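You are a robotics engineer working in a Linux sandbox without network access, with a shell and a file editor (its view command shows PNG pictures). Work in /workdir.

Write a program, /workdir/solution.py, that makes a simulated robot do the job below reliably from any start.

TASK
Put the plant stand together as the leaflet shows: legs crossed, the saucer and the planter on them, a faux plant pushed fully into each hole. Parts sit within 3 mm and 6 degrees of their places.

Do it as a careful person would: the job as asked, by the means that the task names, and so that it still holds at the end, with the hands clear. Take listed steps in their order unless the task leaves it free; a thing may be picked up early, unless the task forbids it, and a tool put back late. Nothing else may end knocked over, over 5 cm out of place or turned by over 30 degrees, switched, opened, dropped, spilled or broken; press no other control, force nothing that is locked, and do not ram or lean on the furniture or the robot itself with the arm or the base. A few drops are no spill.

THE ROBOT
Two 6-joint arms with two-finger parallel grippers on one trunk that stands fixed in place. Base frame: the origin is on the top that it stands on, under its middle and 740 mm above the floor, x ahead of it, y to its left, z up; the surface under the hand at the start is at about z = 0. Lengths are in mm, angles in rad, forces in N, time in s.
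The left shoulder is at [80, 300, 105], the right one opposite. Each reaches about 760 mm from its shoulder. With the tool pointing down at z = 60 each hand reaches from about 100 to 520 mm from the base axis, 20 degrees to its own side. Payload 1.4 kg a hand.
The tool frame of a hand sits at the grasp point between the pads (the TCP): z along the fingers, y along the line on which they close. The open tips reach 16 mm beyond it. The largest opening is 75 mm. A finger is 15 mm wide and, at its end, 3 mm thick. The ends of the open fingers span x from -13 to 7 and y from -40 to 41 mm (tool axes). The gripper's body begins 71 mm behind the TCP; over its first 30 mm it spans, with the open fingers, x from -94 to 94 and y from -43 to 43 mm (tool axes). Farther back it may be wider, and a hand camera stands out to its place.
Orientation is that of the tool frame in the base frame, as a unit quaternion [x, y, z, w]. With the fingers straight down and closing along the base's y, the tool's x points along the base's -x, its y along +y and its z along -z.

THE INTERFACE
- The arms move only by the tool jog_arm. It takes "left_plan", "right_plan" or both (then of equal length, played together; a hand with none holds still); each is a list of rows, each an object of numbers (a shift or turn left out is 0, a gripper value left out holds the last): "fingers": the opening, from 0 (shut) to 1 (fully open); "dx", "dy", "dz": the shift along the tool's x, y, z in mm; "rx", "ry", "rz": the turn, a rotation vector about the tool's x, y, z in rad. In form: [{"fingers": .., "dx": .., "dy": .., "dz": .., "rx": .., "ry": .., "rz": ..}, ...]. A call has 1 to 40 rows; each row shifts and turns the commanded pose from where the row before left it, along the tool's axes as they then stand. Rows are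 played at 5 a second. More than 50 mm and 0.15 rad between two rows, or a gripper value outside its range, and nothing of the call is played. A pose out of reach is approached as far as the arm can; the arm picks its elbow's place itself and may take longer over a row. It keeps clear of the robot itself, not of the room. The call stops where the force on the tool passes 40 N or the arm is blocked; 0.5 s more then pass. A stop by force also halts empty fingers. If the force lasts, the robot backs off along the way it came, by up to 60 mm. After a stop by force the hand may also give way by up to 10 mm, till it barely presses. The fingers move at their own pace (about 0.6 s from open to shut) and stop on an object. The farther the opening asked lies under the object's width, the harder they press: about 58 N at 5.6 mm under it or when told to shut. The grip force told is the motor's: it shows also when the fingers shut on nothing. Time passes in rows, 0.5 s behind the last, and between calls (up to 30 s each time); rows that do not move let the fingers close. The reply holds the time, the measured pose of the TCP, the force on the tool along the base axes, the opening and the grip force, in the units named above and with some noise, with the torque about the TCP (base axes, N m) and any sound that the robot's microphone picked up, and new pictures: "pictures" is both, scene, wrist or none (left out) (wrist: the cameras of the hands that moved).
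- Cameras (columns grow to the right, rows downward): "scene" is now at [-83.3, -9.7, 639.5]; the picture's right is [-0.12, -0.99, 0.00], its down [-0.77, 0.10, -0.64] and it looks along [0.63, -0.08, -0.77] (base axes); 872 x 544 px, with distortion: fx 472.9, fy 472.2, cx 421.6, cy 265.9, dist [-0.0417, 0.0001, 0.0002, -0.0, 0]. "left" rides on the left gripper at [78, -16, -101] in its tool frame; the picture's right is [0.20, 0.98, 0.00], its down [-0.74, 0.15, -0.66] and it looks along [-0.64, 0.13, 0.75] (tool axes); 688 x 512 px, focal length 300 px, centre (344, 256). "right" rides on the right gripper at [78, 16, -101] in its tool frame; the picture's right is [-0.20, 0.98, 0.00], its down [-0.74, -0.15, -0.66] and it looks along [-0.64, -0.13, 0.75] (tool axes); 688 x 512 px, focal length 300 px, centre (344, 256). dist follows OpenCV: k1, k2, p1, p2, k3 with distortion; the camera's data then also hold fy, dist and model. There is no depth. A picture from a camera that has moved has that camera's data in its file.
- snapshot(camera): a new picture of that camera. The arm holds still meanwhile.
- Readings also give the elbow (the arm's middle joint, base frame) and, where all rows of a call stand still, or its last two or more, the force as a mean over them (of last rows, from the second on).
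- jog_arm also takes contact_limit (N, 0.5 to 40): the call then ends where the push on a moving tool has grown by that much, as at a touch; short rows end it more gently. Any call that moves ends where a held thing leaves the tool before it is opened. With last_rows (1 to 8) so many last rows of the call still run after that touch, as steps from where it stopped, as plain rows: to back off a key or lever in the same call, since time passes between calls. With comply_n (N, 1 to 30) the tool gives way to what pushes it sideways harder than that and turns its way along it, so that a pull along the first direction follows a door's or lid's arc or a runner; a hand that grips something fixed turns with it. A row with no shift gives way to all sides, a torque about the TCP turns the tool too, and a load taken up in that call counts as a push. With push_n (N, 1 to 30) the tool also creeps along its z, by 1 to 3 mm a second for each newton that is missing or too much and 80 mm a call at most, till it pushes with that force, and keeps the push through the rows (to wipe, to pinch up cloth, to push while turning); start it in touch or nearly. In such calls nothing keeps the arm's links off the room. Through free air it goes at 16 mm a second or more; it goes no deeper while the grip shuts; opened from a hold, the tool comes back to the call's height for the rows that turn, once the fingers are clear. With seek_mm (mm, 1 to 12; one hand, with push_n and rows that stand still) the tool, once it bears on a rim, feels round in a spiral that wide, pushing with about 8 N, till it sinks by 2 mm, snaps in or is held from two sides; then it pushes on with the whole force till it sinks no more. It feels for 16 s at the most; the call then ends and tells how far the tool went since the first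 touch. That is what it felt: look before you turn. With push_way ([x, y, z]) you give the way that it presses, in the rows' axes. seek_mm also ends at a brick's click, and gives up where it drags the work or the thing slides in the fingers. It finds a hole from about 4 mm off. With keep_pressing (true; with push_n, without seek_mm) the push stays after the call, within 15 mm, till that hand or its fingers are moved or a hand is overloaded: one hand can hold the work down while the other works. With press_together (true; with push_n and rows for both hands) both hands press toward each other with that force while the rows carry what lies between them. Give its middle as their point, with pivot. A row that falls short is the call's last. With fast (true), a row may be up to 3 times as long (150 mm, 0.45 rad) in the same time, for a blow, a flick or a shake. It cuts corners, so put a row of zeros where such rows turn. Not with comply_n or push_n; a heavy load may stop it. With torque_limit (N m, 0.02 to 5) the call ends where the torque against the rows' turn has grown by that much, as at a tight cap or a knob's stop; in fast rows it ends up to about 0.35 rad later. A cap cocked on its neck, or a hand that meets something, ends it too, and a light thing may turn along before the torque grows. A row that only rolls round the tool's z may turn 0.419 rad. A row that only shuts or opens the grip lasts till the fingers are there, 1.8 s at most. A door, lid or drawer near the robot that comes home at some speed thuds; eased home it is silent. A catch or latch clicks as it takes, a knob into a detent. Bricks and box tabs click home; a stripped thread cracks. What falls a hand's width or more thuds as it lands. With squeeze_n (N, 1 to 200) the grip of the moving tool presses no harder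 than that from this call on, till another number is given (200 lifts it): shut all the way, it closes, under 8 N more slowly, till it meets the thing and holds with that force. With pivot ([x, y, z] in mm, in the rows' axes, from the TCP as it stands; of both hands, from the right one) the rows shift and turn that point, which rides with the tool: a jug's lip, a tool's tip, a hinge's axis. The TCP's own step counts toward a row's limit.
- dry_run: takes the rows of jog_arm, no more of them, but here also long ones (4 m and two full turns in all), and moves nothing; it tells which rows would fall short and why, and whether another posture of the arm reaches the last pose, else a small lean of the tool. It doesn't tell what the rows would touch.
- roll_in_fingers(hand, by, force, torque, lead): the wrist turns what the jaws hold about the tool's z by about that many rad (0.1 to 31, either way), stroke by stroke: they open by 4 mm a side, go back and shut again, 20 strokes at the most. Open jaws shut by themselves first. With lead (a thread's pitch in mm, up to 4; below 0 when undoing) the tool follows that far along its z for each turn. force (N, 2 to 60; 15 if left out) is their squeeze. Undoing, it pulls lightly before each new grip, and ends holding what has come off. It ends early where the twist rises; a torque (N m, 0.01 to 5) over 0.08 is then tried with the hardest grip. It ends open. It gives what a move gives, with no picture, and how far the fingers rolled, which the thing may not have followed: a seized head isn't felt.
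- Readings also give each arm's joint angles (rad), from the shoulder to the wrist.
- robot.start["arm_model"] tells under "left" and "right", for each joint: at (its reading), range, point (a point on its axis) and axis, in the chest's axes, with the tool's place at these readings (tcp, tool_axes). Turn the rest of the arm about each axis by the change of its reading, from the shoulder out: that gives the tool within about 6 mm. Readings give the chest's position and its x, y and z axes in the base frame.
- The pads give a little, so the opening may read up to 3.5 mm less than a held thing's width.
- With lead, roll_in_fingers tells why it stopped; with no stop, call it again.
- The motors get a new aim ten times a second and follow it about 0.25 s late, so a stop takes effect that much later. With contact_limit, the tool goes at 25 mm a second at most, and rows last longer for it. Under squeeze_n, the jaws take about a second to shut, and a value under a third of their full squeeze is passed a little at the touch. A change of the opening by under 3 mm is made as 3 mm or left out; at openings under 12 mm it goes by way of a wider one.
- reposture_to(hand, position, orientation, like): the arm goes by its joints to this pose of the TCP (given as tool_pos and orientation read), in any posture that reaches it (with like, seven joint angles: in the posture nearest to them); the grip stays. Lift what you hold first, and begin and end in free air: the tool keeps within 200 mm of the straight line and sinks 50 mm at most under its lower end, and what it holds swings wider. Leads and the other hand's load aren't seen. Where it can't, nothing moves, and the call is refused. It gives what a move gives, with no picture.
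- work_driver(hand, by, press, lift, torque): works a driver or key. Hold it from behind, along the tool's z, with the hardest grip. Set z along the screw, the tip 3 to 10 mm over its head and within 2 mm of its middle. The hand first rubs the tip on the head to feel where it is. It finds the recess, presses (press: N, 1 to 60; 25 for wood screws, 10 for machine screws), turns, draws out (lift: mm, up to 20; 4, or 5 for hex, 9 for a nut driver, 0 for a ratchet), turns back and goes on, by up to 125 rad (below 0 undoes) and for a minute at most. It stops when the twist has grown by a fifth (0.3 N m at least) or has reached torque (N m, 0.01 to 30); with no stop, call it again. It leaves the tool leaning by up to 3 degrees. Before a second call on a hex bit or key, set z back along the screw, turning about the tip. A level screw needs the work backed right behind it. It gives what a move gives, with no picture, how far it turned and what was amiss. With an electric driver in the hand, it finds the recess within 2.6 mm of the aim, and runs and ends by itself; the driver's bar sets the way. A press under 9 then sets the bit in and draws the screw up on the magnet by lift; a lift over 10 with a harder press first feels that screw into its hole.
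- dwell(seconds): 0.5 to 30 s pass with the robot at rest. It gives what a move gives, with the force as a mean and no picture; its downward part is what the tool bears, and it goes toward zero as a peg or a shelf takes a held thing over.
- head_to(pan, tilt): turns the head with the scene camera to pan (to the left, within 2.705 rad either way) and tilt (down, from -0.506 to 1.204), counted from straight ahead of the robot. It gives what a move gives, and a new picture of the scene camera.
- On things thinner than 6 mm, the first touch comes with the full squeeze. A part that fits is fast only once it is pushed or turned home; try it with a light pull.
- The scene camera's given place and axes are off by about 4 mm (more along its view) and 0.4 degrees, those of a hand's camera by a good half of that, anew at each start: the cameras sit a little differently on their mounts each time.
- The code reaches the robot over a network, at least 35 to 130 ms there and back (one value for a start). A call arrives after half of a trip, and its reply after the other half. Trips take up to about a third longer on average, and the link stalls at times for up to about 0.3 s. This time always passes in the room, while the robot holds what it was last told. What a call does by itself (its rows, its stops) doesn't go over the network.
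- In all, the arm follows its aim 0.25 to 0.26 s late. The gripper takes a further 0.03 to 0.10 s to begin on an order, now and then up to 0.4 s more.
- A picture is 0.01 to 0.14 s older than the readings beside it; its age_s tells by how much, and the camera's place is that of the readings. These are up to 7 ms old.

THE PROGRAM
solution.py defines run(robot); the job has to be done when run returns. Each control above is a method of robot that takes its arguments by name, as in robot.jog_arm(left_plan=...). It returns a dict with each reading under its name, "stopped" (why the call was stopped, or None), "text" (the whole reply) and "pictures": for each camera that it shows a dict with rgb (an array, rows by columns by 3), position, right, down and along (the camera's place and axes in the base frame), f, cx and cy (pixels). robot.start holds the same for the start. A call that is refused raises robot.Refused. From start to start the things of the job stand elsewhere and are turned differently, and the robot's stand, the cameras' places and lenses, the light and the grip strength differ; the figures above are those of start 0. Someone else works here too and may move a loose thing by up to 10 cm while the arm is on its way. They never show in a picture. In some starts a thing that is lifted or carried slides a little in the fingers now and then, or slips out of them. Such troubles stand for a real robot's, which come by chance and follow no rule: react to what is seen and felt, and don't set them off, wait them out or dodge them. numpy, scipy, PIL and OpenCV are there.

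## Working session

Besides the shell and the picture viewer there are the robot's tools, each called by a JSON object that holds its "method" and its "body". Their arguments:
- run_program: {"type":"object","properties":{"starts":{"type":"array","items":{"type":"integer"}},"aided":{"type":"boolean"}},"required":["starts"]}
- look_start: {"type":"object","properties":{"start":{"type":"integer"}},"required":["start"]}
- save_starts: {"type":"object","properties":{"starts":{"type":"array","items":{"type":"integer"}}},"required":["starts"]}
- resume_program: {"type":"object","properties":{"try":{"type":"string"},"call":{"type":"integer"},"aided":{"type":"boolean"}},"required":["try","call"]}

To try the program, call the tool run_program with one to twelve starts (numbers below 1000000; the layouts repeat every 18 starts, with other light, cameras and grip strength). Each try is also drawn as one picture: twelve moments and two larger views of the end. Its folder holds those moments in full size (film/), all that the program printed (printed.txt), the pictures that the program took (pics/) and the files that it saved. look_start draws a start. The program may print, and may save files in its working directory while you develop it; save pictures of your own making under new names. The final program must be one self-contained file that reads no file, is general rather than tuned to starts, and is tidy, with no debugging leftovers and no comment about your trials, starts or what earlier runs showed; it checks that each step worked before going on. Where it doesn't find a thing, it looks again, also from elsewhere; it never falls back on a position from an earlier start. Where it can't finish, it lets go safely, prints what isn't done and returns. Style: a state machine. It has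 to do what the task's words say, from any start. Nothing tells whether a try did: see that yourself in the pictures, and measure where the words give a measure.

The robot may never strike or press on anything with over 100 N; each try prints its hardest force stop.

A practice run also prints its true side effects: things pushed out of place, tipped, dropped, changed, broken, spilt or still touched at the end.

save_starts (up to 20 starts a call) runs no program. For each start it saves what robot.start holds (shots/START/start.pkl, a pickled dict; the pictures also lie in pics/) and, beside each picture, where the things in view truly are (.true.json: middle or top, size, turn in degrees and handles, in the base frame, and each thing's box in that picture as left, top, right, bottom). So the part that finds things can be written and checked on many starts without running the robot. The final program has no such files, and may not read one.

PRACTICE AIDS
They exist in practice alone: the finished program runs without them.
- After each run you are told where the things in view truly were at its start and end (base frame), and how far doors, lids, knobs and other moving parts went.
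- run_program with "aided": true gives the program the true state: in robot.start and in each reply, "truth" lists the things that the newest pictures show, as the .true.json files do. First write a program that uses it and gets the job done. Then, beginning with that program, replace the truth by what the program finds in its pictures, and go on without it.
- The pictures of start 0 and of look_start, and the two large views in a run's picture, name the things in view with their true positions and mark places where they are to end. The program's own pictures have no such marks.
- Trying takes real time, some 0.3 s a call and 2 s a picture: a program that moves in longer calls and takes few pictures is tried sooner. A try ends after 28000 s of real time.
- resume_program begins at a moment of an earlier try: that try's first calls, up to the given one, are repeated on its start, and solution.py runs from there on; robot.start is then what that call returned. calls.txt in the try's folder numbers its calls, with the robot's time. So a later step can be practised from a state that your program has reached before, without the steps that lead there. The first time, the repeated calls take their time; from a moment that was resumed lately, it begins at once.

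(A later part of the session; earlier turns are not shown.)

```bash
cd /workdir/src; cat e_solids.py f_things.py g_paths.py
```

```text
# ---------------------------------------------------------------- solids

class Hull:
    """A convex solid, given by its corners."""

    def __init__(self, corners):
        self.corners = np.array(corners, float)
        hull = ConvexHull(self.corners)
        self.planes, self.faces = np.unique(hull.equations.round(5), axis=0), hull.simplices

    def distance(self, P):
        return (P @ self.planes[:, :3].T + self.planes[:, 3]).max(-1)

    def blocks(self, eye, P):
        a, b = (Q @ self.planes[:, :3].T + self.planes[:, 3] for Q in (eye, P))
        t = a / np.where(a == b, 1e-9, a - b)
        return np.where(a >= b, t, 0).max(-1).clip(0) < np.where(a < b, t, 1).min(-1).clip(None, 1)

    def skin(self, pitch):
        """Points on the surface, about pitch apart."""
        edges, faces = [self.corners], []
        for triangle in self.corners[self.faces]:
            n = int(2 * np.ptp(triangle, axis=0).max() / pitch) + 2
            share = np.array([(i, j, n - i - j) for i in range(n + 1) for j in range(n + 1 - i)]) / n
            edges.append(share[share.min(1) == 0] @ triangle)
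            faces.append(share @ triangle)
        P = np.concatenate(edges + faces)
        return P[np.unique(np.floor(P / pitch), axis=0, return_index=True)[1]]


def box(x, y, z):
    return Hull(list(product(x, y, z)))


def circles(profile, count):
    """Points round the z axis for each (radius, z) of a profile."""
    angles = np.linspace(0, 2 * np.pi, count, endpoint=False)
    return np.array([(r * np.cos(a), r * np.sin(a), z) for r, z in profile for a in angles])


class Ring:
    """An upright tube about the z axis, or with no bore a cylinder."""

    def __init__(self, bore, radius, bottom, top):
        self.bore, self.radius, self.bottom, self.top = bore, radius, bottom, top
        self.corners = circles([(radius, bottom), (radius, top)], 72)

    def distance(self, P):
        r, z = norm(P[..., :2]), P[..., 2]
        across = np.maximum(r - self.radius, self.bore - r if self.bore else -np.inf)
        along = np.maximum(self.bottom - z, z - self.top)
        return np.hypot(across.clip(0), along.clip(0)) + np.maximum(across, along).clip(None, 0)

    def blocks(self, eye, P):
        d = P - eye + 1e-9
        a, b = (d[:, :2]**2).sum(1), d[:, :2] @ eye[:2]
        root = np.sqrt(np.maximum(b * b - a * (eye[:2] @ eye[:2] - self.radius**2), 0))
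        low, high = np.sort([(z - eye[2]) / d[:, 2] for z in (self.bottom, self.top)], 0)
        enter, leave = np.maximum((-b - root) / a, low).clip(0), np.minimum((root - b) / a, high).clip(None, 1)
        widest = np.maximum(*(norm(eye[:2] + t[:, None] * d[:, :2]) for t in (enter, leave)))
        return (enter < leave) & (widest > self.bore)

    def skin(self, pitch):
        P = []
        for r in np.linspace(self.radius, self.bore, int((self.radius - self.bore) / pitch) + 1):
            levels = np.linspace(self.bottom, self.top, int((self.top - self.bottom) / pitch) * (r == self.radius) + 2)
            P.append(circles([(r, z) for z in levels], int(2 * np.pi * r / pitch) + 4))
        return np.concatenate(P)


def distance(bodies, P, reach=25.0):
    """The distance of points from the nearest of some (solid, pose) pairs, as far as reach."""
    flat = P.reshape(-1, 3)
    out, (x, y, z) = np.full(len(flat), reach), np.array(flat.T, np.float32, order='C')
    for solid, T in bodies:
        corners = apply(T, solid.corners)
        low, high = corners.min(0) - reach, corners.max(0) + reach
        near = np.flatnonzero((x > low[0]) & (x < high[0]) & (y > low[1]) & (y < high[1]) & (z < high[2]) & (z > low[2]))
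        if len(near):
            out[near] = np.minimum(out[near], solid.distance(apply(inv(T), flat[near])))
    return out.reshape(P.shape[:-1])


def hidden(bodies, eye, P, slack=1.5):
    """Which points some (solid, pose) pairs hide from the eye."""
    P, out = P + slack * unit(eye - P), np.zeros(len(P), bool)
    for solid, T in bodies:
        out |= solid.blocks(apply(inv(T), eye), apply(inv(T), P))
    return out


# A finger by its sections: z, its back edge's x and its thickness.
FINGER_SECTIONS = ((15.4, -6, 2.8), (-14, -29, 7.2), (-36, -56, 17), (-58, -94, 25), (-70, -94, 25))
FINGER = {side: [Hull([(x, side * y, z) for z, back, thick in pair for x in (back, 6.6) for y in (0, thick)])
                 for pair in zip(FINGER_SECTIONS, FINGER_SECTIONS[1:])] for side in (1, -1)}
PALM = [(box((-94, 6), (-43, 43), (-90, -68)), shift()), (Ring(0, 30, -150, -88), shift(-44)),
        (box((-96, -66), (-25, 25), (-110, -88)), shift()), (box((-16, 70), (-9, 9), (-128, -108)), shift())]
CAMERA_CASE = box((-18, 18), (-18, 18), (-30, 2))
# The links, each with its frame's number.
LIMBS = [(0, Ring(0, 48, -105, 45)), (1, box((-32, 32), (-34, 34), (0, 190))),
         (1, box((-42, 42), (-48, 48), (190, 306))), (2, box((-30, 280), (-32, 32), (25, 95))),
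         (3, box((-35, 35), (-42, 42), (-40, 35))), (3, box((-35, 82), (-32, 32), (-105, -40)))]
LIMB_SKINS = [(i, solid.skin(25)) for i, solid in LIMBS[2:]]


def hand_bodies(hand, width):
    fingers = [(piece, shift(y=side * width / 2)) for side in FINGER for piece in FINGER[side]]
    return fingers + PALM + [(CAMERA_CASE, camera_mount(hand))]


@lru_cache(maxsize=None)
def solid_skin(solid, pitch):
    return solid.skin(pitch)


def hand_skin(hand, width):
    tips = [FINGER[side][0] for side in FINGER]
    return np.concatenate([apply(T, solid_skin(solid, 5 if solid in tips else 12))
                           for solid, T in hand_bodies(hand, width)])


def arm_bodies(arm, q=None, width=None):
    frames = arm.model.frames(arm.q if q is None else q)
    return ([(solid, frames[i]) for i, solid in LIMBS]
            + [(solid, frames[6] @ T) for solid, T in hand_bodies(arm.hand, arm.width if width is None else width)])


# ---------------------------------------------------------------- things

def pinches(point, closing, leans, depth=0.0):
    """Tool poses that close on a point along the y axis of closing, leaning about that axis."""
    return shift(*point) @ closing @ turn(1, -np.asarray(leans) * DEG) @ DOWN @ shift(z=-depth)


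def core(corners):
    """Points spread over a convex piece, a little under its surface."""
    middle, size = (corners.max(0) + corners.min(0)) / 2, np.ptp(corners, axis=0)
    return middle + (Hull(corners).skin(np.median(size) / 5 + 8) - middle) * np.maximum(1 - 7 / size, 0)


class Kind:
    """What is known of one kind of part, in its own frame, whose z axis is upright when in place.

    solids: the room it takes. shapes: (corners, colour, roughness) of each convex piece as seen.
    holds: (tool poses, width, opening, cost) for each way to hold it.
    folds: how many turns about z leave it the same. tilts: how it may lie, in degrees about x.
    entry: how far above its place it has to be lined up. rise: where it is clear of the stand.
    joint: the point that meets the part below. pushes: the forces to seat it with, in turn.
    """

    def __init__(self, name, solids, shapes, holds, folds, tilts, entry, rise, joint=0, pushes=(), squeeze=200):
        self.name, self.solids, self.shapes, self.tilts = name, solids, shapes, tilts
        self.entry, self.rise, self.joint, self.pushes, self.squeeze = entry, rise, joint * Z, pushes, squeeze
        self.turns = turn(2, np.arange(folds) * 2 * np.pi / folds)
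        self.grasps = np.concatenate([poses for poses, *_ in holds])
        self.widths, self.openings, self.costs = (
            np.concatenate([np.broadcast_to(hold[i], len(hold[0])) for hold in holds]) for i in (1, 2, 3))
        self.releases = np.maximum(self.widths + 12, 22)
        self.by_stem = self.widths == STEM_WIDTH
        self.skin = np.concatenate([solid.skin(7) for solid in solids])
        self.middle = Z * self.skin[:, 2].max() / 2
        self.samples = []
        for colour in dict.fromkeys(colour for _, colour, _ in shapes if colour != 'soil'):
            pieces = [corners for corners, own, _ in shapes if own == colour]
            points = np.concatenate([[P.mean(0)] if colour == 'hole' else core(P) for P in pieces])
            self.samples.append((colour, points, 0.6 if self.samples else 1.0))

    def at(self, T):
        return [(solid, T) for solid in self.solids]

    def nearest(self, T, other):
        """Of the poses that look like T, the one that is turned most like another."""
        like = T @ self.turns
        return like[np.argmax((like[:, :3, :3] * other[:3, :3]).sum((1, 2)))]


def leg_frame(name, neck, pushes):
    posts = [box((s * 61.5, s * 77.5), (-8, 8), (0, 125)) for s in (1, -1)]
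    bars = [box((s * 8.3, s * 61.5), (-8, 8), (40.3, 65.2)) for s in (1, -1)] + [box((-8.3, 8.3), (-8, 8), neck)]
    bevelled = [np.array([corner - np.sign(corner - post.corners.mean(0)) * (1.5 - 1.35 * axis)
                          for corner in post.corners for axis in np.eye(3)]) for post in posts]
    shapes = [(corners, 'wood', 0.2) for corners in bevelled + [bar.corners for bar in bars]]
    holds = [(pinches((69.5, 0, 108), turn(2, k * np.pi / 2), AROUND, 3), 16, 40, 0.3 * (k % 2)) for k in range(4)]
    return Kind(name, posts + bars, shapes, holds, 2, (0, 90, -90, 180), 25, 90, 46, pushes)


def rim_holds(radius, floor, width, angles):
    """Pinches on a rim, with the fingers' tips just above the floor inside it."""
    return [(turn(2, a * DEG) @ pinches((radius, 0, floor + 2 + 6.5 * np.sin(abs(lean) * DEG)),
                                        turn(2, side * np.pi / 2), [lean], 15.4), width, 22, abs(lean) / 100)
            for a in angles for side in (1, -1) for lean in range(-20, 51, 10)]


def plant(name, bulk, head, roughness, tilts, holds):
    stalk = [Ring(0, 3, 0, 22), Ring(0, 5.9, 22, 32)]
    shapes = [(circles(head, 36), name, roughness), (circles([(2.4, 0), (3, 1), (3, 22)], 24), 'stem', 0.15),
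              (stalk[1].corners, 'stem', 0.3)]
    leans = np.arange(-40, 41, 10)
    by_stem = (pinches((0, 0, 24), shift(), 180 + leans, 12), STEM_WIDTH, 34, abs(leans) / 60)
    return Kind(name, stalk + [Hull(circles(bulk, 16))], shapes, holds + [by_stem], 36, tilts, 22, 45,
                pushes=(12, 20, 28), squeeze=20)


AROUND = np.arange(-170, 181, 10)
STEM_WIDTH = 9
HOLES = circles([(27.5, 68.7)], 3)
CACTUS_BODY = [(9, 32), (13, 36), (14.9, 42), (14.9, 80), (14.2, 85), (12, 91), (7, 95.7)]

NOTCHED = leg_frame('notched leg frame', (40.3, 52.5), ())
CROSSING = leg_frame('crossing leg frame', (53, 65.2), (3, 6))
SAUCER = Kind('saucer', [Ring(0, 60, 0, 3.5), Ring(56.7, 60, 0, 16)],
              [(circles([(58, 0), (60, 3), (60, 15.2), (59, 16)], 72), 'gold', 0.2)],
              rim_holds(58.3, 3.5, 4, [0]), 72, (0,), 60, 75)
PLANTER = Kind('planter', [Ring(0, 54, 0, 68.7), Ring(50.5, 55, 40, 82)],
               [(circles([(52.6, 0), (54.9, 66), (54.9, 81), (54.3, 82)], 72), 'white', 0.3)]
               + [(hole + circles([(6.6, 0)], 24), 'hole', 0.1) for hole in HOLES]
               + [(circles([(50.5, 82)], 72), 'soil', 0.3)],
               rim_holds(52.7, 68.7, 4, range(0, 120, 10)), 3, (0, 90), 12.5, 72)
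CACTUS = plant('cactus', CACTUS_BODY, CACTUS_BODY, 0.5, (90,),
               [(pinches((0, 0, z), shift(), AROUND[abs(AROUND) < 140], 8), 29, 48, abs(AROUND[abs(AROUND) < 140]) / 60)
                for z in (60, 78)])
SUCCULENT = plant('succulent', [(6, 31), (21, 36), (17, 46), (10, 54), (4, 57)],
                  [(6, 33), (18.5, 38), (16.8, 46), (9, 54), (4, 56)], 1.8, (0, 70, 100, 125, 150, 170),
                  [(pinches((0, 0, 39), shift(), AROUND[abs(AROUND) < 80], 4), 42, 62, abs(AROUND[abs(AROUND) < 80]) / 60)])


class Thing:
    """A part and its pose T: in the world, in the tool frame of the arm that holds it, or None if lost."""

    def __init__(self, kind, hole=None):
        self.kind, self.hole = kind, hole
        self.T = self.last_rest = None
        self.done, self.tries, self.match, self.hold = False, 0, 0.0, 0


GROUND = [(box((-900, 900), (-1200, 1200), (-300, TABLE)), shift()), (box((-150, 150), (-300, 300), (-100, 0)), shift())]


def fixtures(base):
    """The blocks on the board, the leaflet, the wall and the head's pole."""
    leaflet = Hull([(x, y, z) for y in (-30, 520) for x, z in ((164, TABLE), (352, 270), (380, 270), (380, TABLE))])
    board = [box((-101, -75), (-301, -99), (-50, 25)), leaflet]
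    board += [box((x - 12, x + 12), (-217, -183), (-50, 11)) for x in (-9.5, 129.5)]
    robot = [box((-500, 1200), (-900, -555), (-100, 900)), Ring(0, 30, -50, 700), Ring(0, 55, -50, 30)]
    return [(solid, shift()) for solid in board] + [(solid, base @ shift(10)) for solid in robot]


# ---------------------------------------------------------------- paths

EFFORT = np.array([450.0, 400, 350, 200, 150, 90])
MARGIN = 14.0
UNKNOWN = (box((-330, 200), (-500, 420), (-50, 150)), shift())


def line(A, B, pitch=8.0):
    """Poses along the straight way from A to B."""
    x = gap(A, B)
    count = int(max(norm(x[3:]), 150 * norm(x[:3])) / pitch) + 1
    return np.array([nudge(A, x * (k + 1) / count) for k in range(count)])


def raised(T, height):
    return shift(z=height) @ T


class Mover(Rig):
    """Moves the arms clear of everything that is known."""

    def __init__(self, robot, base, reply):
        super().__init__(robot, base, reply)
        self.fixtures = fixtures(base)
        self.things = [Thing(NOTCHED), Thing(CROSSING), Thing(SAUCER), Thing(PLANTER),
                       Thing(SUCCULENT, 1), Thing(SUCCULENT, 2), Thing(CACTUS, 0)]
        self.random = np.random.default_rng(0)

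    def other(self, arm):
        return self.arms[arm is self.arms[0]]

    def holder(self, thing):
        return next((arm for arm in self.arms if arm.held is thing), None)

    def where(self, thing):
        arm = self.holder(thing)
        return arm.T @ thing.T if arm else thing.T

    def lost(self):
        return [thing for thing in self.things if thing.T is None]

    def parts(self, ignore=(), layout=()):
        """The solids of the things: where they are, or where a dict has them instead."""
        return [body for thing in self.things if thing not in ignore and thing.T is not None
                for body in thing.kind.at(layout[thing] if thing in layout else self.where(thing))]

    def obstacles(self, arm, ignore=(), layout=()):
        """All that an arm must keep clear of. While a thing is lost, that is all the room it might take."""
        return (GROUND + self.fixtures + [(LIMBS[0][1], arm.model.root)] + [UNKNOWN] * bool(self.lost())
                + self.parts((arm.held, *ignore), layout)
                + ([] if self.other(arm) in ignore else arm_bodies(self.other(arm))))

    def clearance(self, arm, Q, bodies, width=None, load=None):
        """How near the arm, with the points of a load on its tool, comes to anything in each posture."""
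        frames = arm.model.frames(Q)
        skin = hand_skin(arm.hand, arm.width if width is None else width)
        hand = apply(frames[6], skin if load is None else np.r_[skin, load])
        limbs = np.concatenate([apply(frames[i], P) for i, P in LIMB_SKINS], 1)
        upper_arm = [(solid, shift()) for i, solid in LIMBS if i == 1]
        return np.min([distance(bodies, hand).min(1), distance(bodies, limbs).min(1),
                       distance(upper_arm, apply(inv(frames[1]) @ frames[6], skin[::3]), 45.0).min(1) - 20], 0)

    def room(self, arm, Q, bodies):
        """The clearance of the arm as it is now, with what it holds."""
        load = apply(arm.held.T, arm.held.kind.skin) if arm.held else None
        return self.clearance(arm, Q, bodies, load=load)

    def detours(self, arm, goal, count):
        """Random postures above and beside the direct way to a goal."""
        normal = lambda size: self.random.normal(0, size, count)
        share = self.random.uniform(-0.3, 1.3, (count, 1)).clip(0, 1)
        T = arm.model.tool(arm.q + share * (goal - arm.q))
        loose = arm.held is None or arm.held.kind not in (PLANTER, SAUCER)
        offset = shift(normal(70), normal(70), abs(normal(110)))
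        Q = arm.model.solve(offset @ pose(None, T[:, :3, 3]) @ turn(2, normal(0.4)) @ pose(T[:, :3, :3])
                            @ turn(1, normal(0.5 if loose else 0.1)))
        return Q[joint_room(Q) > 0.03]

    def route(self, arm, goal):
        """Postures that lead to a goal posture: a lazily checked roadmap."""
        bodies = self.obstacles(arm)
        ends = self.room(arm, np.array([arm.q, goal]), bodies)
        for count in (0, 150, 600, 2000):
            via = self.detours(arm, goal, count) if count else np.zeros((0, 6))
            via = via[self.room(arm, via, bodies) > MARGIN][:count // 10] if len(via) else via
            nodes = np.r_[[arm.q, goal], via]
            lengths, checked = norm((nodes[:, None] - nodes) * EFFORT) + 40, set()
            for _ in range(250):
                way, previous = [1], dijkstra(lengths, indices=0, return_predecessors=True)[1]
                while way[0] > 0:
                    way.insert(0, previous[way[0]])
                if way[0] < 0:
                    break
                for i, j in zip(way, way[1:]):
                    if (i, j) not in checked:
                        Q = np.linspace(nodes[i], nodes[j], int(lengths[i, j] / 12))
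                        needed = np.min([end - 1.5 + norm((Q - q) * EFFORT) / 8 for end, q in zip(ends, nodes)], 0)
                        if (self.room(arm, Q, bodies) < np.minimum(needed, MARGIN)).any():
                            lengths[i, j] = lengths[j, i] = np.inf
                            break
                        checked.add((i, j))
                else:
                    return nodes[way[1:]]
        raise Trouble(f'no free way for the {arm.hand} arm')

    def travel(self, arm, goal):
        if np.isnan(goal).any():
            raise Trouble(f'the {arm.hand} arm does not reach there')
        self.follow(arm, self.route(arm, goal), 25 if arm.held else 35)

    def glide(self, arm, goal, pace=12, free=True):
        """Move the tool straight to a pose."""
        Q = arm.model.solve(line(arm.T, goal))
        if joint_room(Q).min() < -0.03:
            raise Trouble(f'the {arm.hand} arm cannot go straight there')
        self.follow(arm, Q.clip(LOW, HIGH), pace, free)

    def lift(self, arm, height):
        """Raise the tool: straight up as far as the joints allow, then by the shoulder."""
        Q = arm.model.solve(line(arm.T, raised(arm.T, height)))
        Q = np.r_[[arm.q], Q[np.minimum.accumulate(joint_room(Q)) > 0.02]]
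        left = arm.T[2, 3] + height - arm.model.tool(Q[-1])[2, 3]
        self.follow(arm, [*Q, arm.swung(Q[-1], np.zeros(3), left)], 12, not arm.adrift)

    def rest(self, arm):
        """Raise the arm and draw it back, out of the way."""
        goal = np.array([0.1 * SIDE[arm.hand], -0.45, -0.1, -0.25, 0, 0])
        if norm((arm.q - goal) * EFFORT) > 40:
            self.travel(arm, goal)
        if not arm.held and arm.width < OPENING - 5:
            self.grip(arm, OPENING)

    def viewpoint(self, arm, points, span, elevation, score, subject=None, avoid=()):
        """Go where the hand's camera sees some points of a subject well. Tells whether there is such a place."""
        uniform = lambda *limits: self.random.uniform(*limits, 4000)
        around, high, far = uniform(-np.pi, np.pi), uniform(*elevation) * DEG, uniform(*span)
        camera = (shift(*points.mean(0)) @ turn(2, around) @ turn(1, high - np.pi / 2) @ shift(z=far) @ DOWN
                  @ turn(2, uniform(-np.pi, np.pi)) @ turn(0, -uniform(0.1, 0.4)) @ turn(1, uniform(-0.2, 0.2)))
        Q = arm.model.solve(camera @ inv(arm.model.mount), 3)
        cost = norm((Q - arm.q) * EFFORT) / 400 + far / 100 + score(camera)
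        order, free = np.argsort(cost), []
        order = order[joint_room(Q[order]) > 0.08]
        bodies = self.obstacles(arm) + list(avoid)
        while len(order) and len(free) < 20:
            batch, order = order[:40], order[40:]
            free += list(batch[self.room(arm, Q[batch], bodies) > MARGIN + 8])
        screens = self.fixtures + self.parts([subject]) + arm_bodies(self.other(arm)) + list(avoid)
        for k in free:
            fingers = [body for body in arm_bodies(arm, Q[k]) if body[0] is not CAMERA_CASE]
            cost[k] += 8 * hidden(screens + fingers, camera[k, :3, 3], points).mean()
        if free:
            self.travel(arm, Q[min(free, key=cost.item)])
        return bool(free)
```

```bash
cd /workdir/src; cat h_find.py j_eyes.py
```

```text
# ---------------------------------------------------------------- finding parts

INLAYS = ('hole', 'soil')
CELL = 5.0
MATCH, FAINT = 0.48, 0.38
SPACE = [np.arange(*limits, CELL) for limits in ((-400, 260), (-560, 500), (-5, 220))]


def ramp(x, low, high):
    return np.clip((x - low) / (high - low), 0, 1)


def likeness(colour, tints):
    """How much tints, which count from the board's own, look like a colour: 0 to 1."""
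    red, blue, light = np.moveaxis(tints, -1, 0)
    lime = -red - blue
    return {'wood': lambda: ramp(red, 0.2, 0.29) * ramp(lime, 0.22, 0.12) * ramp(light, -0.1, -0.4),
            'gold': lambda: ramp(lime, 0.14, 0.28) * ramp(red, 0.02, 0.08),
            'white': lambda: ramp(red, 0.03, 0.07) * ramp(blue, -0.22, -0.16) * ramp(light, -0.9, -0.65),
            'hole': lambda: ramp(light, -0.4, -0.9),
            'soil': lambda: ramp(blue, -0.15, -0.22) * ramp(lime, 0.2, 0.14),
            'cactus': lambda: ramp(lime, 0.3, 0.45) * ramp(red, -0.1, -0.2),
            'succulent': lambda: ramp(lime, 0.1, 0.2) * ramp(red, 0.1, 0.04) * ramp(red, -0.28, -0.18) * ramp(blue, -0.44, -0.36),
            'stem': lambda: ramp(lime, 0.18, 0.32) * ramp(red, 0.16, 0.09) * ramp(red, -0.22, -0.14)}[colour]()


def read(image, uv):
    """An image's values between its pixels."""
    return cv2.remap(image, uv.reshape(len(uv), -1, 2).astype(np.float32), None, cv2.INTER_LINEAR,
                     borderMode=cv2.BORDER_REPLICATE).reshape(uv.shape[:-1] + image.shape[2:])


def outline(kind, T, view, bodies):
    """The visible outline of a part: points, their pixels, outward normals and shape numbers."""
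    found, polygons = [], []
    for k, (corners, colour, _) in enumerate(kind.shapes):
        P = apply(T, corners)
        if apply(inv(view.T), P)[:, 2].min() < 15:
            continue
        uv = view.project(P)
        order = cv2.convexHull(uv.astype(np.float32), returnPoints=False).ravel()
        following = np.roll(order, -1)
        sides = uv[following] - uv[order]
        normals, lengths = unit(sides)[:, ::-1] * [1, -1], np.cumsum(norm(sides))
        along = np.arange(1, lengths[-1], np.clip(lengths[-1] / 40, 2, 6 + lengths[-1] / 400))
        i = np.searchsorted(lengths, along)
        share = ((lengths[i] - along) / norm(sides)[i])[:, None]
        found.append(np.c_[share * P[order[i]] + (1 - share) * P[following[i]], normals[i], 0 * along + k])
        if colour not in INLAYS:
            polygons.append((k, normals, (normals * uv[order]).sum(1)))
    found = np.concatenate(found + [np.zeros((0, 6))])
    P, normals, shapes = found[:, :3], found[:, 3:5], found[:, 5].astype(int)
    uv, inlaid = view.project(P), np.array([colour in INLAYS for _, colour, _ in kind.shapes])[shapes]
    keep = view.inside(uv, 5)
    for k, sides, limits in polygons:
        keep &= inlaid | (shapes == k) | ((uv + 2.5 * normals) @ sides.T > limits).any(1)
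    keep[inlaid] &= ~hidden(kind.at(T), view.T[:3, 3], P[inlaid] + T[:3, 2] * 0.1)
    keep[keep] = ~hidden(bodies, view.T[:3, 3], P[keep])
    return P[keep], uv[keep], normals[keep], shapes[keep]


def colour_edges(view, colour, uv, normals, reach):
    """How far along each normal a colour ends, and how clearly."""
    steps = np.arange(-reach - 3, reach + 3.1, 0.5)
    line = uv[:, None] + steps[:, None] * normals[:, None]
    tangents = normals[:, None, ::-1] * [1, -1]
    rgb = sum(read(view.smooth, line + s * tangents) for s in (-1, 0, 1)) / 3
    like = likeness(colour, read(view.tints, line))
    slope = norm(rgb[:, 2:] - rgb[:, :-2])
    middle = slope[:, 5:-5]
    inner, outer = (like[:, :-12] + like[:, 2:-10]) / 2, (like[:, 12:] + like[:, 10:-2]) / 2
    clear = inner * (1 - 0.8 * outer) * middle / (middle + 6) * (middle >= slope[:, 4:-6]) * (middle >= slope[:, 6:-4])
    k = np.argmax(clear * middle**0.25 * (1 - 0.6 * (steps[6:-6] / (reach + 0.5))**2), 1)
    rows = np.arange(len(k))
    a, b, c = (slope[rows, k + i] for i in (4, 5, 6))
    return steps[k + 6] + np.clip(0.25 * (a - c) / np.minimum(a - 2 * b + c, -1e-9), -0.5, 0.5), clear[rows, k]


class Guess:
    """A part's pose T, and how far it may be off as a nudge in the axes of a pivot."""

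    def __init__(self, kind, T, pivot, doubt):
        self.kind, self.pivot, self.doubt = kind, pivot, doubt
        self.local, self.x = inv(pivot) @ T, np.zeros(6)
        self.match, self.visible, self.covariance = 0.0, 0, np.diag(doubt**2)

    @property
    def T(self):
        return self.pivot @ nudge(np.eye(4), self.x) @ self.local

    def blur(self, point):
        """How far off a point of the part may still be, on the level."""
        J = (self.pivot[:3, :3] @ np.c_[np.cross(np.eye(3), apply(self.local, point)).T, np.eye(3)])[:2]
        return np.sqrt(np.trace(J @ self.covariance @ J.T))


def fit_parts(views, guesses, others=(), reaches=(8, 5, 3, 2, 1, 0.7)):
    """Fit the guesses' outlines to the views, whose poses may give a little too.

    reaches: how far to search in each round, in mm. Each guess learns the share of its visible
    outline that matches, and how well it is known. Returns the views' nudges.
    """
    doubts = np.concatenate([item.doubt for item in (*guesses, *views)])
    x = np.r_[np.concatenate([guess.x for guess in guesses]), np.zeros(6 * len(views))]
    starts = [view.T for view in views]
    for reach in reaches:
        rows, errors, scales, weights, owners = [np.zeros((0, len(x)))], [[]], [[]], [[]], [[]]
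        for (i, guess), (j, view) in product(enumerate(guesses), enumerate(views, len(guesses))):
            rest = [body for other in guesses if other is not guess for body in other.kind.at(other.T)]
            P, uv, normals, shapes = outline(guess.kind, guess.T, view, [*view.robot, *others, *rest])
            for k in np.unique(shapes):
                (_, colour, roughness), own = guess.kind.shapes[k], shapes == k
                slope = np.stack([((view.project(P[own] + 0.1 * axis) - uv[own]) * normals[own]).sum(1) * 10
                                  for axis in np.eye(3)], 1)
                size = np.median(norm(slope))
                offset, clear = colour_edges(view, colour, uv[own], normals[own],
                                             np.ceil(np.clip((reach + 1.5 * roughness) * size, 2, 40)))
                J, R = np.zeros((own.sum(), len(x))), guess.pivot[:3, :3]
                J[:, 6 * i:6 * i + 6] = np.c_[np.cross(P[own] - apply(guess.pivot, guess.x[3:]), slope) @ R, slope @ R]
                J[:, 6 * j:6 * j + 6] = -np.c_[np.cross(P[own] - view.T[:3, 3], slope), slope]
                rows.append(J)
                errors.append(offset)
                scales.append(0 * offset + np.hypot(0.5, size * np.hypot(roughness, reach / 4)))
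                weights.append(ramp(clear, 0.05, 0.4))
                owners.append(0 * offset + i)
        J, error, scale, weight, owner = map(np.concatenate, (rows, errors, scales, weights, owners))
        step = np.zeros(len(x))
        for _ in range(6):
            W = J.T * 0.3 * weight / scale**2 / (1 + ((error - J @ step) / (2 * scale))**2)**2
            information = W @ J + np.diag(doubts**-2.0)
            step = np.linalg.solve(information, W @ error - x / doubts**2)
        x = x + step
        for item, part in zip(guesses, x.reshape(-1, 6)):
            item.x = part
        for view, start, part in zip(views, starts, x.reshape(-1, 6)[len(guesses):]):
            view.T = nudge(start, part)
    matched = (weight > 0.3) & (abs(error - J @ step) < 2 * scale)
    covariance = np.linalg.inv(information)
    for i, guess in enumerate(guesses):
        guess.visible, guess.covariance = (owner == i).sum(), covariance[6 * i:6 * i + 6, 6 * i:6 * i + 6]
        guess.match = matched[owner == i].sum() / (guess.visible + 10)
    for view, start in zip(views, starts):
        view.T = start
    return x.reshape(-1, 6)[len(guesses):]


class Evidence:
    """For each cell of the space over the table: the share of views that show a colour there."""

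    def __init__(self, views, bodies):
        self.views, self.sights, self.shares = views, [], {}
        cells = np.stack(np.meshgrid(*SPACE, indexing='ij'), -1).astype(np.float32)
        self.count = np.full(cells.shape[:3], 0.7, np.float32)
        self.free = np.ones(cells.shape[:3], bool)
        for view in views:
            ground = on_plane(view.rays(view.pixels(8)), view.T, 1.0)
            masked = hidden([*view.robot, *bodies], view.T[:3, 3], ground.reshape(-1, 3)).reshape(ground.shape[:2])
            masked = cv2.dilate((masked | (norm(ground) > 700)).astype(np.uint8), np.ones((2, 2)))
            uv = view.project(cells).astype(np.float32)
            seen = view.inside(uv)
            u, v = (uv[seen] / 8).astype(int).T
            seen[seen] = masked[v, u] == 0
            self.sights.append((seen, np.rint(uv[seen]).astype(np.int16)))
            self.count += seen

    def share(self, colour):
        if colour not in self.shares:
            total = np.zeros_like(self.count)
            for view, (seen, uv) in zip(self.views, self.sights):
                total[seen] += cv2.blur(likeness(colour, view.tints), (3, 3))[uv[:, 1], uv[:, 0]]
            self.shares[colour] = total / self.count
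        return self.shares[colour]

    def claim(self, bodies):
        """Take the room of parts that are found out of the search."""
        cells = np.stack(np.meshgrid(*SPACE, indexing='ij'), -1)
        self.free &= distance(bodies, cells, 6.0) > 3

    def candidates(self, kind, angles, supports, count):
        """The likeliest poses of a part that lies at one of some tilts on one of some heights."""
        found, (nx, ny, nz) = [], self.count.shape
        shares = {colour: np.pad(self.share(colour) * self.free, ((22, 22), (22, 22), (0, 0))).transpose(2, 0, 1).copy()
                  for colour, _, _ in kind.samples}
        for angle, support, yaw in product(angles, supports, range(0, 360, 8)):
            if angle in (0, 180) and yaw >= 360 / len(kind.turns):
                continue
            T = turn(2, yaw * DEG) @ turn(0, angle * DEG) @ shift(*-kind.middle)
            T[2, 3] += support - apply(T, kind.skin)[:, 2].min()
            score = 1
            for colour, points, weight in kind.samples:
                cells = np.rint((apply(T, points) - [0, 0, SPACE[2][0]]) / CELL).astype(int) + [22, 22, 0]
                total = sum(shares[colour][min(k, nz - 1), i:i + nx, j:j + ny] for i, j, k in cells)
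                score = score * (total / len(cells) + 0.1)**weight
            for _ in range(3):
                i, j = np.unravel_index(np.argmax(score), score.shape)
                found.append((score[i, j], shift(SPACE[0][i], SPACE[1][j]) @ T))
                score[max(i - 4, 0):i + 5, max(j - 4, 0):j + 5] = 0
        best, probe = [], kind.skin[::len(kind.skin) // 20]
        for _, T in sorted(found, key=lambda item: -item[0]):
            if len(best) < count and all(distance(kind.at(other), apply(T, probe)).max() > 9 for other in best):
                best.append(T)
        return best


def search(kind, evidence, supports, others):
    """The best fitting guess for a part that lies on one of some heights and not in others, or None."""
    guesses = []
    for angles, count in ((kind.tilts[:1], 2), (kind.tilts[1:], 4)):
        for T in evidence.candidates(kind, angles, supports, count):
            for reaches in ((8, 6, 4, 3), (4, 3, 2, 1)):
                guess = Guess(kind, T, shift(*apply(T, kind.middle)), spread(12, 6))
                fit_parts(evidence.views, [guess], others, reaches)
                T = guess.T
            if guess.match > MATCH and np.mean(distance(others, apply(T, kind.skin)) < 2) < 0.45:
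                guesses.append(guess)
                if guess.match > 0.8:
                    return guess
    return max(guesses, key=lambda guess: guess.match, default=None)
# ---------------------------------------------------------------- looking

# Spots on and beside the board that each hand looks at to see everything.
SIGHTS = {'left': [(70, 230), (-90, 210), (0, 100), (0, 0), (90, 20), (-80, 40), (20, -110), (40, 170)],
          'right': [(60, -200), (-130, -290), (-150, -170), (-80, -60), (0, 0), (100, -60), (-20, -240), (-110, -220)]}


def place_board(picture):
    """The robot's base in the board's frame, from a picture of the scene camera."""
    view = View('scene', picture)
    given = view.T
    view.T = inv(find_board(view)) @ given
    found = locate_on_grid(view, spread([0.4, 0.4, 1.5], [10, 10, 4]))
    if found:
        view.T = found[0]
        view.T[:2, 3] += cell_shift([view])
    return view.T @ inv(given)


class Looker(Mover):
    """Takes pictures, tells from where, and keeps track of the things in them."""

    def __init__(self, robot, base, reply):
        super().__init__(robot, base, reply)
        self.blues = {camera: [] for camera in (*SIDE, 'scene')}

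    def shoot(self, arms, scene):
        """Views from some hands, and from the head, posed as the robot's model has it."""
        pictures = {}
        if arms:
            self.take(self.robot.jog_arm(**{f'{arm.hand}_plan': [{}] for arm in arms}, pictures='wrist'))
            pictures.update(self.reply['pictures'])
        if scene:
            pictures.update(self.robot.snapshot(camera='scene')['pictures'])
        views = [View(name, pictures[name]) for name in [arm.hand for arm in arms] + ['scene'] * scene]
        for view, arm in zip(views, [*arms, None]):
            view.T = arm.T @ arm.model.mount if arm else self.base @ view.T
            view.robot = [body for other in self.arms for body in arm_bodies(other)
                          if other is not arm or body[0] is not CAMERA_CASE]
        return views

    def develop(self, views):
        """Give views their tints, which count from the board's colour as each camera sees it."""
        for view in views:
            view.tints, view.smooth = view.colours(0.8), cv2.GaussianBlur(view.rgb.astype(np.float32), (0, 0), 0.6)
            board, blues = board_pixels(view, 5), self.blues[view.camera]
            if board.sum() > 1000 and len(blues) < 8:
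                blues.append(np.median(view.tints[board], 0)[:2])
        for view in views:
            view.tints -= np.r_[np.median(self.blues[view.camera], 0), np.percentile(view.tints[::4, ::4, 2], 75)]
        return views

    def look(self, arms, scene=True):
        """Views posed by the board's grid. Each one also refines its arm's calibration."""
        views = self.shoot(arms, scene)
        for view, arm in zip(views, [*arms, None]):
            found = locate_on_grid(view, spread(1, 4) if arm else spread(0.6, 5))
            if found and arm:
                arm.model.samples.append((arm.read, arm.sent, *found))
                arm.model.fit()
                view.T = arm.T @ arm.model.mount
            elif found:
                view.T = found[0]
            view.doubt = spread(0.1, 0.7) if found else spread(0.4, 3)
        return self.develop(views)

    def tour(self, arm, spots, span=(250, 400)):
        """Bring the hand's camera to look at spots, each from another side, and yield at each."""
        before = []
        unlike = lambda T: sum(1.5 * np.exp(-((T[:, :3, :3] - R)**2).sum((1, 2))) for R in before)
        for spot in spots:
            if self.viewpoint(arm, np.r_[spot, 15.0] + circles([(30, 0)], 5), span, (35, 80), unlike):
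                before.append((arm.T @ arm.model.mount)[:3, :3])
                yield

    def calibrate(self, arm):
        """Look at the board from many postures and learn the arm from that. Returns the views."""
        model = arm.model
        shots = [(*self.shoot([arm], False), arm.read, arm.sent) for _ in self.tour(arm, SIGHTS[arm.hand])]
        model.mount = fit_mount(arm.hand, [view for view, *_ in shots])
        camera = lambda read, sent: model.tool(model.posture(read, sent)) @ model.mount
        located, model.samples = [], []
        for view, read, sent in shots:
            view.T = camera(read, sent)
            found = locate_on_grid(view, spread(5, 20))
            if found:
                model.samples.append((read, sent, *found))
                located.append(view)
        if len(located) < 4:
            raise Trouble(f'the {arm.hand} hand does not see the board')
        model.fit(wrapped=True)
        for view, (read, sent, T, _) in zip(located, model.samples):
            T[:2, 3] += GRID * np.round((camera(read, sent) - T)[:2, 3] / GRID)
            view.T = T
        cells = cell_shift(located)
        for view in located:
            view.T[:2, 3] += cells
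        model.adopt(model.x + np.r_[0, 0, 0, cells, np.zeros(49)])
        model.fit()
        for view, read, sent in shots:
            view.T, view.doubt = (view.T, spread(0.05, 0.3)) if view in located else (camera(read, sent), spread(0.4, 3))
            view.robot = [body for body in arm_bodies(arm, model.posture(read, sent)) if body[0] is not CAMERA_CASE]
            view.robot += arm_bodies(self.other(arm))
        return self.develop([view for view, *_ in shots])

    def expect(self, thing, camera):
        """The guess that a thing is about where it was, for views that are led by a camera."""
        T, arm = self.where(thing), self.holder(thing)
        if arm:
            return Guess(thing.kind, T, arm.T, spread([4, 6, 4], [3, 1, 3] if arm.hand == camera else 4))
        doubt = (spread([0.7, 0.7, 2], [2, 2, 0.7]) if thing.done else spread(3, 4) if norm(T[:2, 3]) < 45
                 else spread([0.4, 0.4, 10], [8, 8, 0.7]) if tilt(T) < 5 * DEG else spread([4, 4, 10], [8, 8, 2]))
        return Guess(thing.kind, T, shift(*apply(T, thing.kind.middle)), doubt)

    def widen(self, guess, thing, views):
        """Try again for a thing that has slid or turned further than was expected."""
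        others, best = self.fixtures + self.parts([thing]), guess
        for angle in (0, -15, 15, -30, 30, -50, 50, -70, 70) if self.holder(thing) else (0,):
            T = guess.pivot @ turn(1, angle * DEG) @ guess.local
            for reaches in ((20, 14, 10, 7), (7, 5, 3, 2, 1, 0.7)):
                again = Guess(thing.kind, T, guess.pivot, 2 * guess.doubt)
                fit_parts(views, [again], others, reaches)
                T = again.T
            best = max(best, again, key=lambda each: each.match)
            if best.match > MATCH + 0.15:
                break
        return best

    def update(self, views, needed=()):
        """Put the things' poses right by some views. A loose or needed thing that isn't there is lost."""
        known = [thing for thing in self.things if thing.T is not None]
        guesses = [self.expect(thing, views[0].camera) for thing in known]
        fit_parts(views, guesses, self.fixtures)
        for thing, guess in zip(known, guesses):
            arm, plain = self.holder(thing), guess.visible > 40 and not thing.done
            if guess.match < MATCH and (thing in needed or plain and guess.match < 0.2):
                guess = self.widen(guess, thing, views)
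            thing.match = guess.match
            if guess.match > FAINT:
                thing.T = inv(arm.T) @ guess.T if arm else guess.T
            elif not arm and (thing in needed or plain and guess.match < 0.2):
                thing.T, thing.last_rest, thing.done = None, thing.T, False

    def observe(self, arms, *needed):
        """Look with some hands and the head, and measure the things from the first hand."""
        views = self.look(arms)
        views[0].doubt = spread(0.001, 0.001)
        self.update(views, needed)
        for thing in self.things:
            if thing.T is None or thing in needed and thing.match < FAINT:
                raise Trouble(f'the {thing.kind.name} is not where it was')

    def locate(self, views):
        """Search some views for the things that are lost: on the table, or else on the stand."""
        evidence = Evidence(views, self.fixtures + self.parts())
        evidence.claim(self.parts())
        for supports in ([TABLE / 2], [66, 125, 138]):
            for thing in self.lost():
                guess = search(thing.kind, evidence, supports, self.fixtures + self.parts())
                if guess:
                    thing.T = guess.T
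                    evidence.claim(thing.kind.at(thing.T))
```

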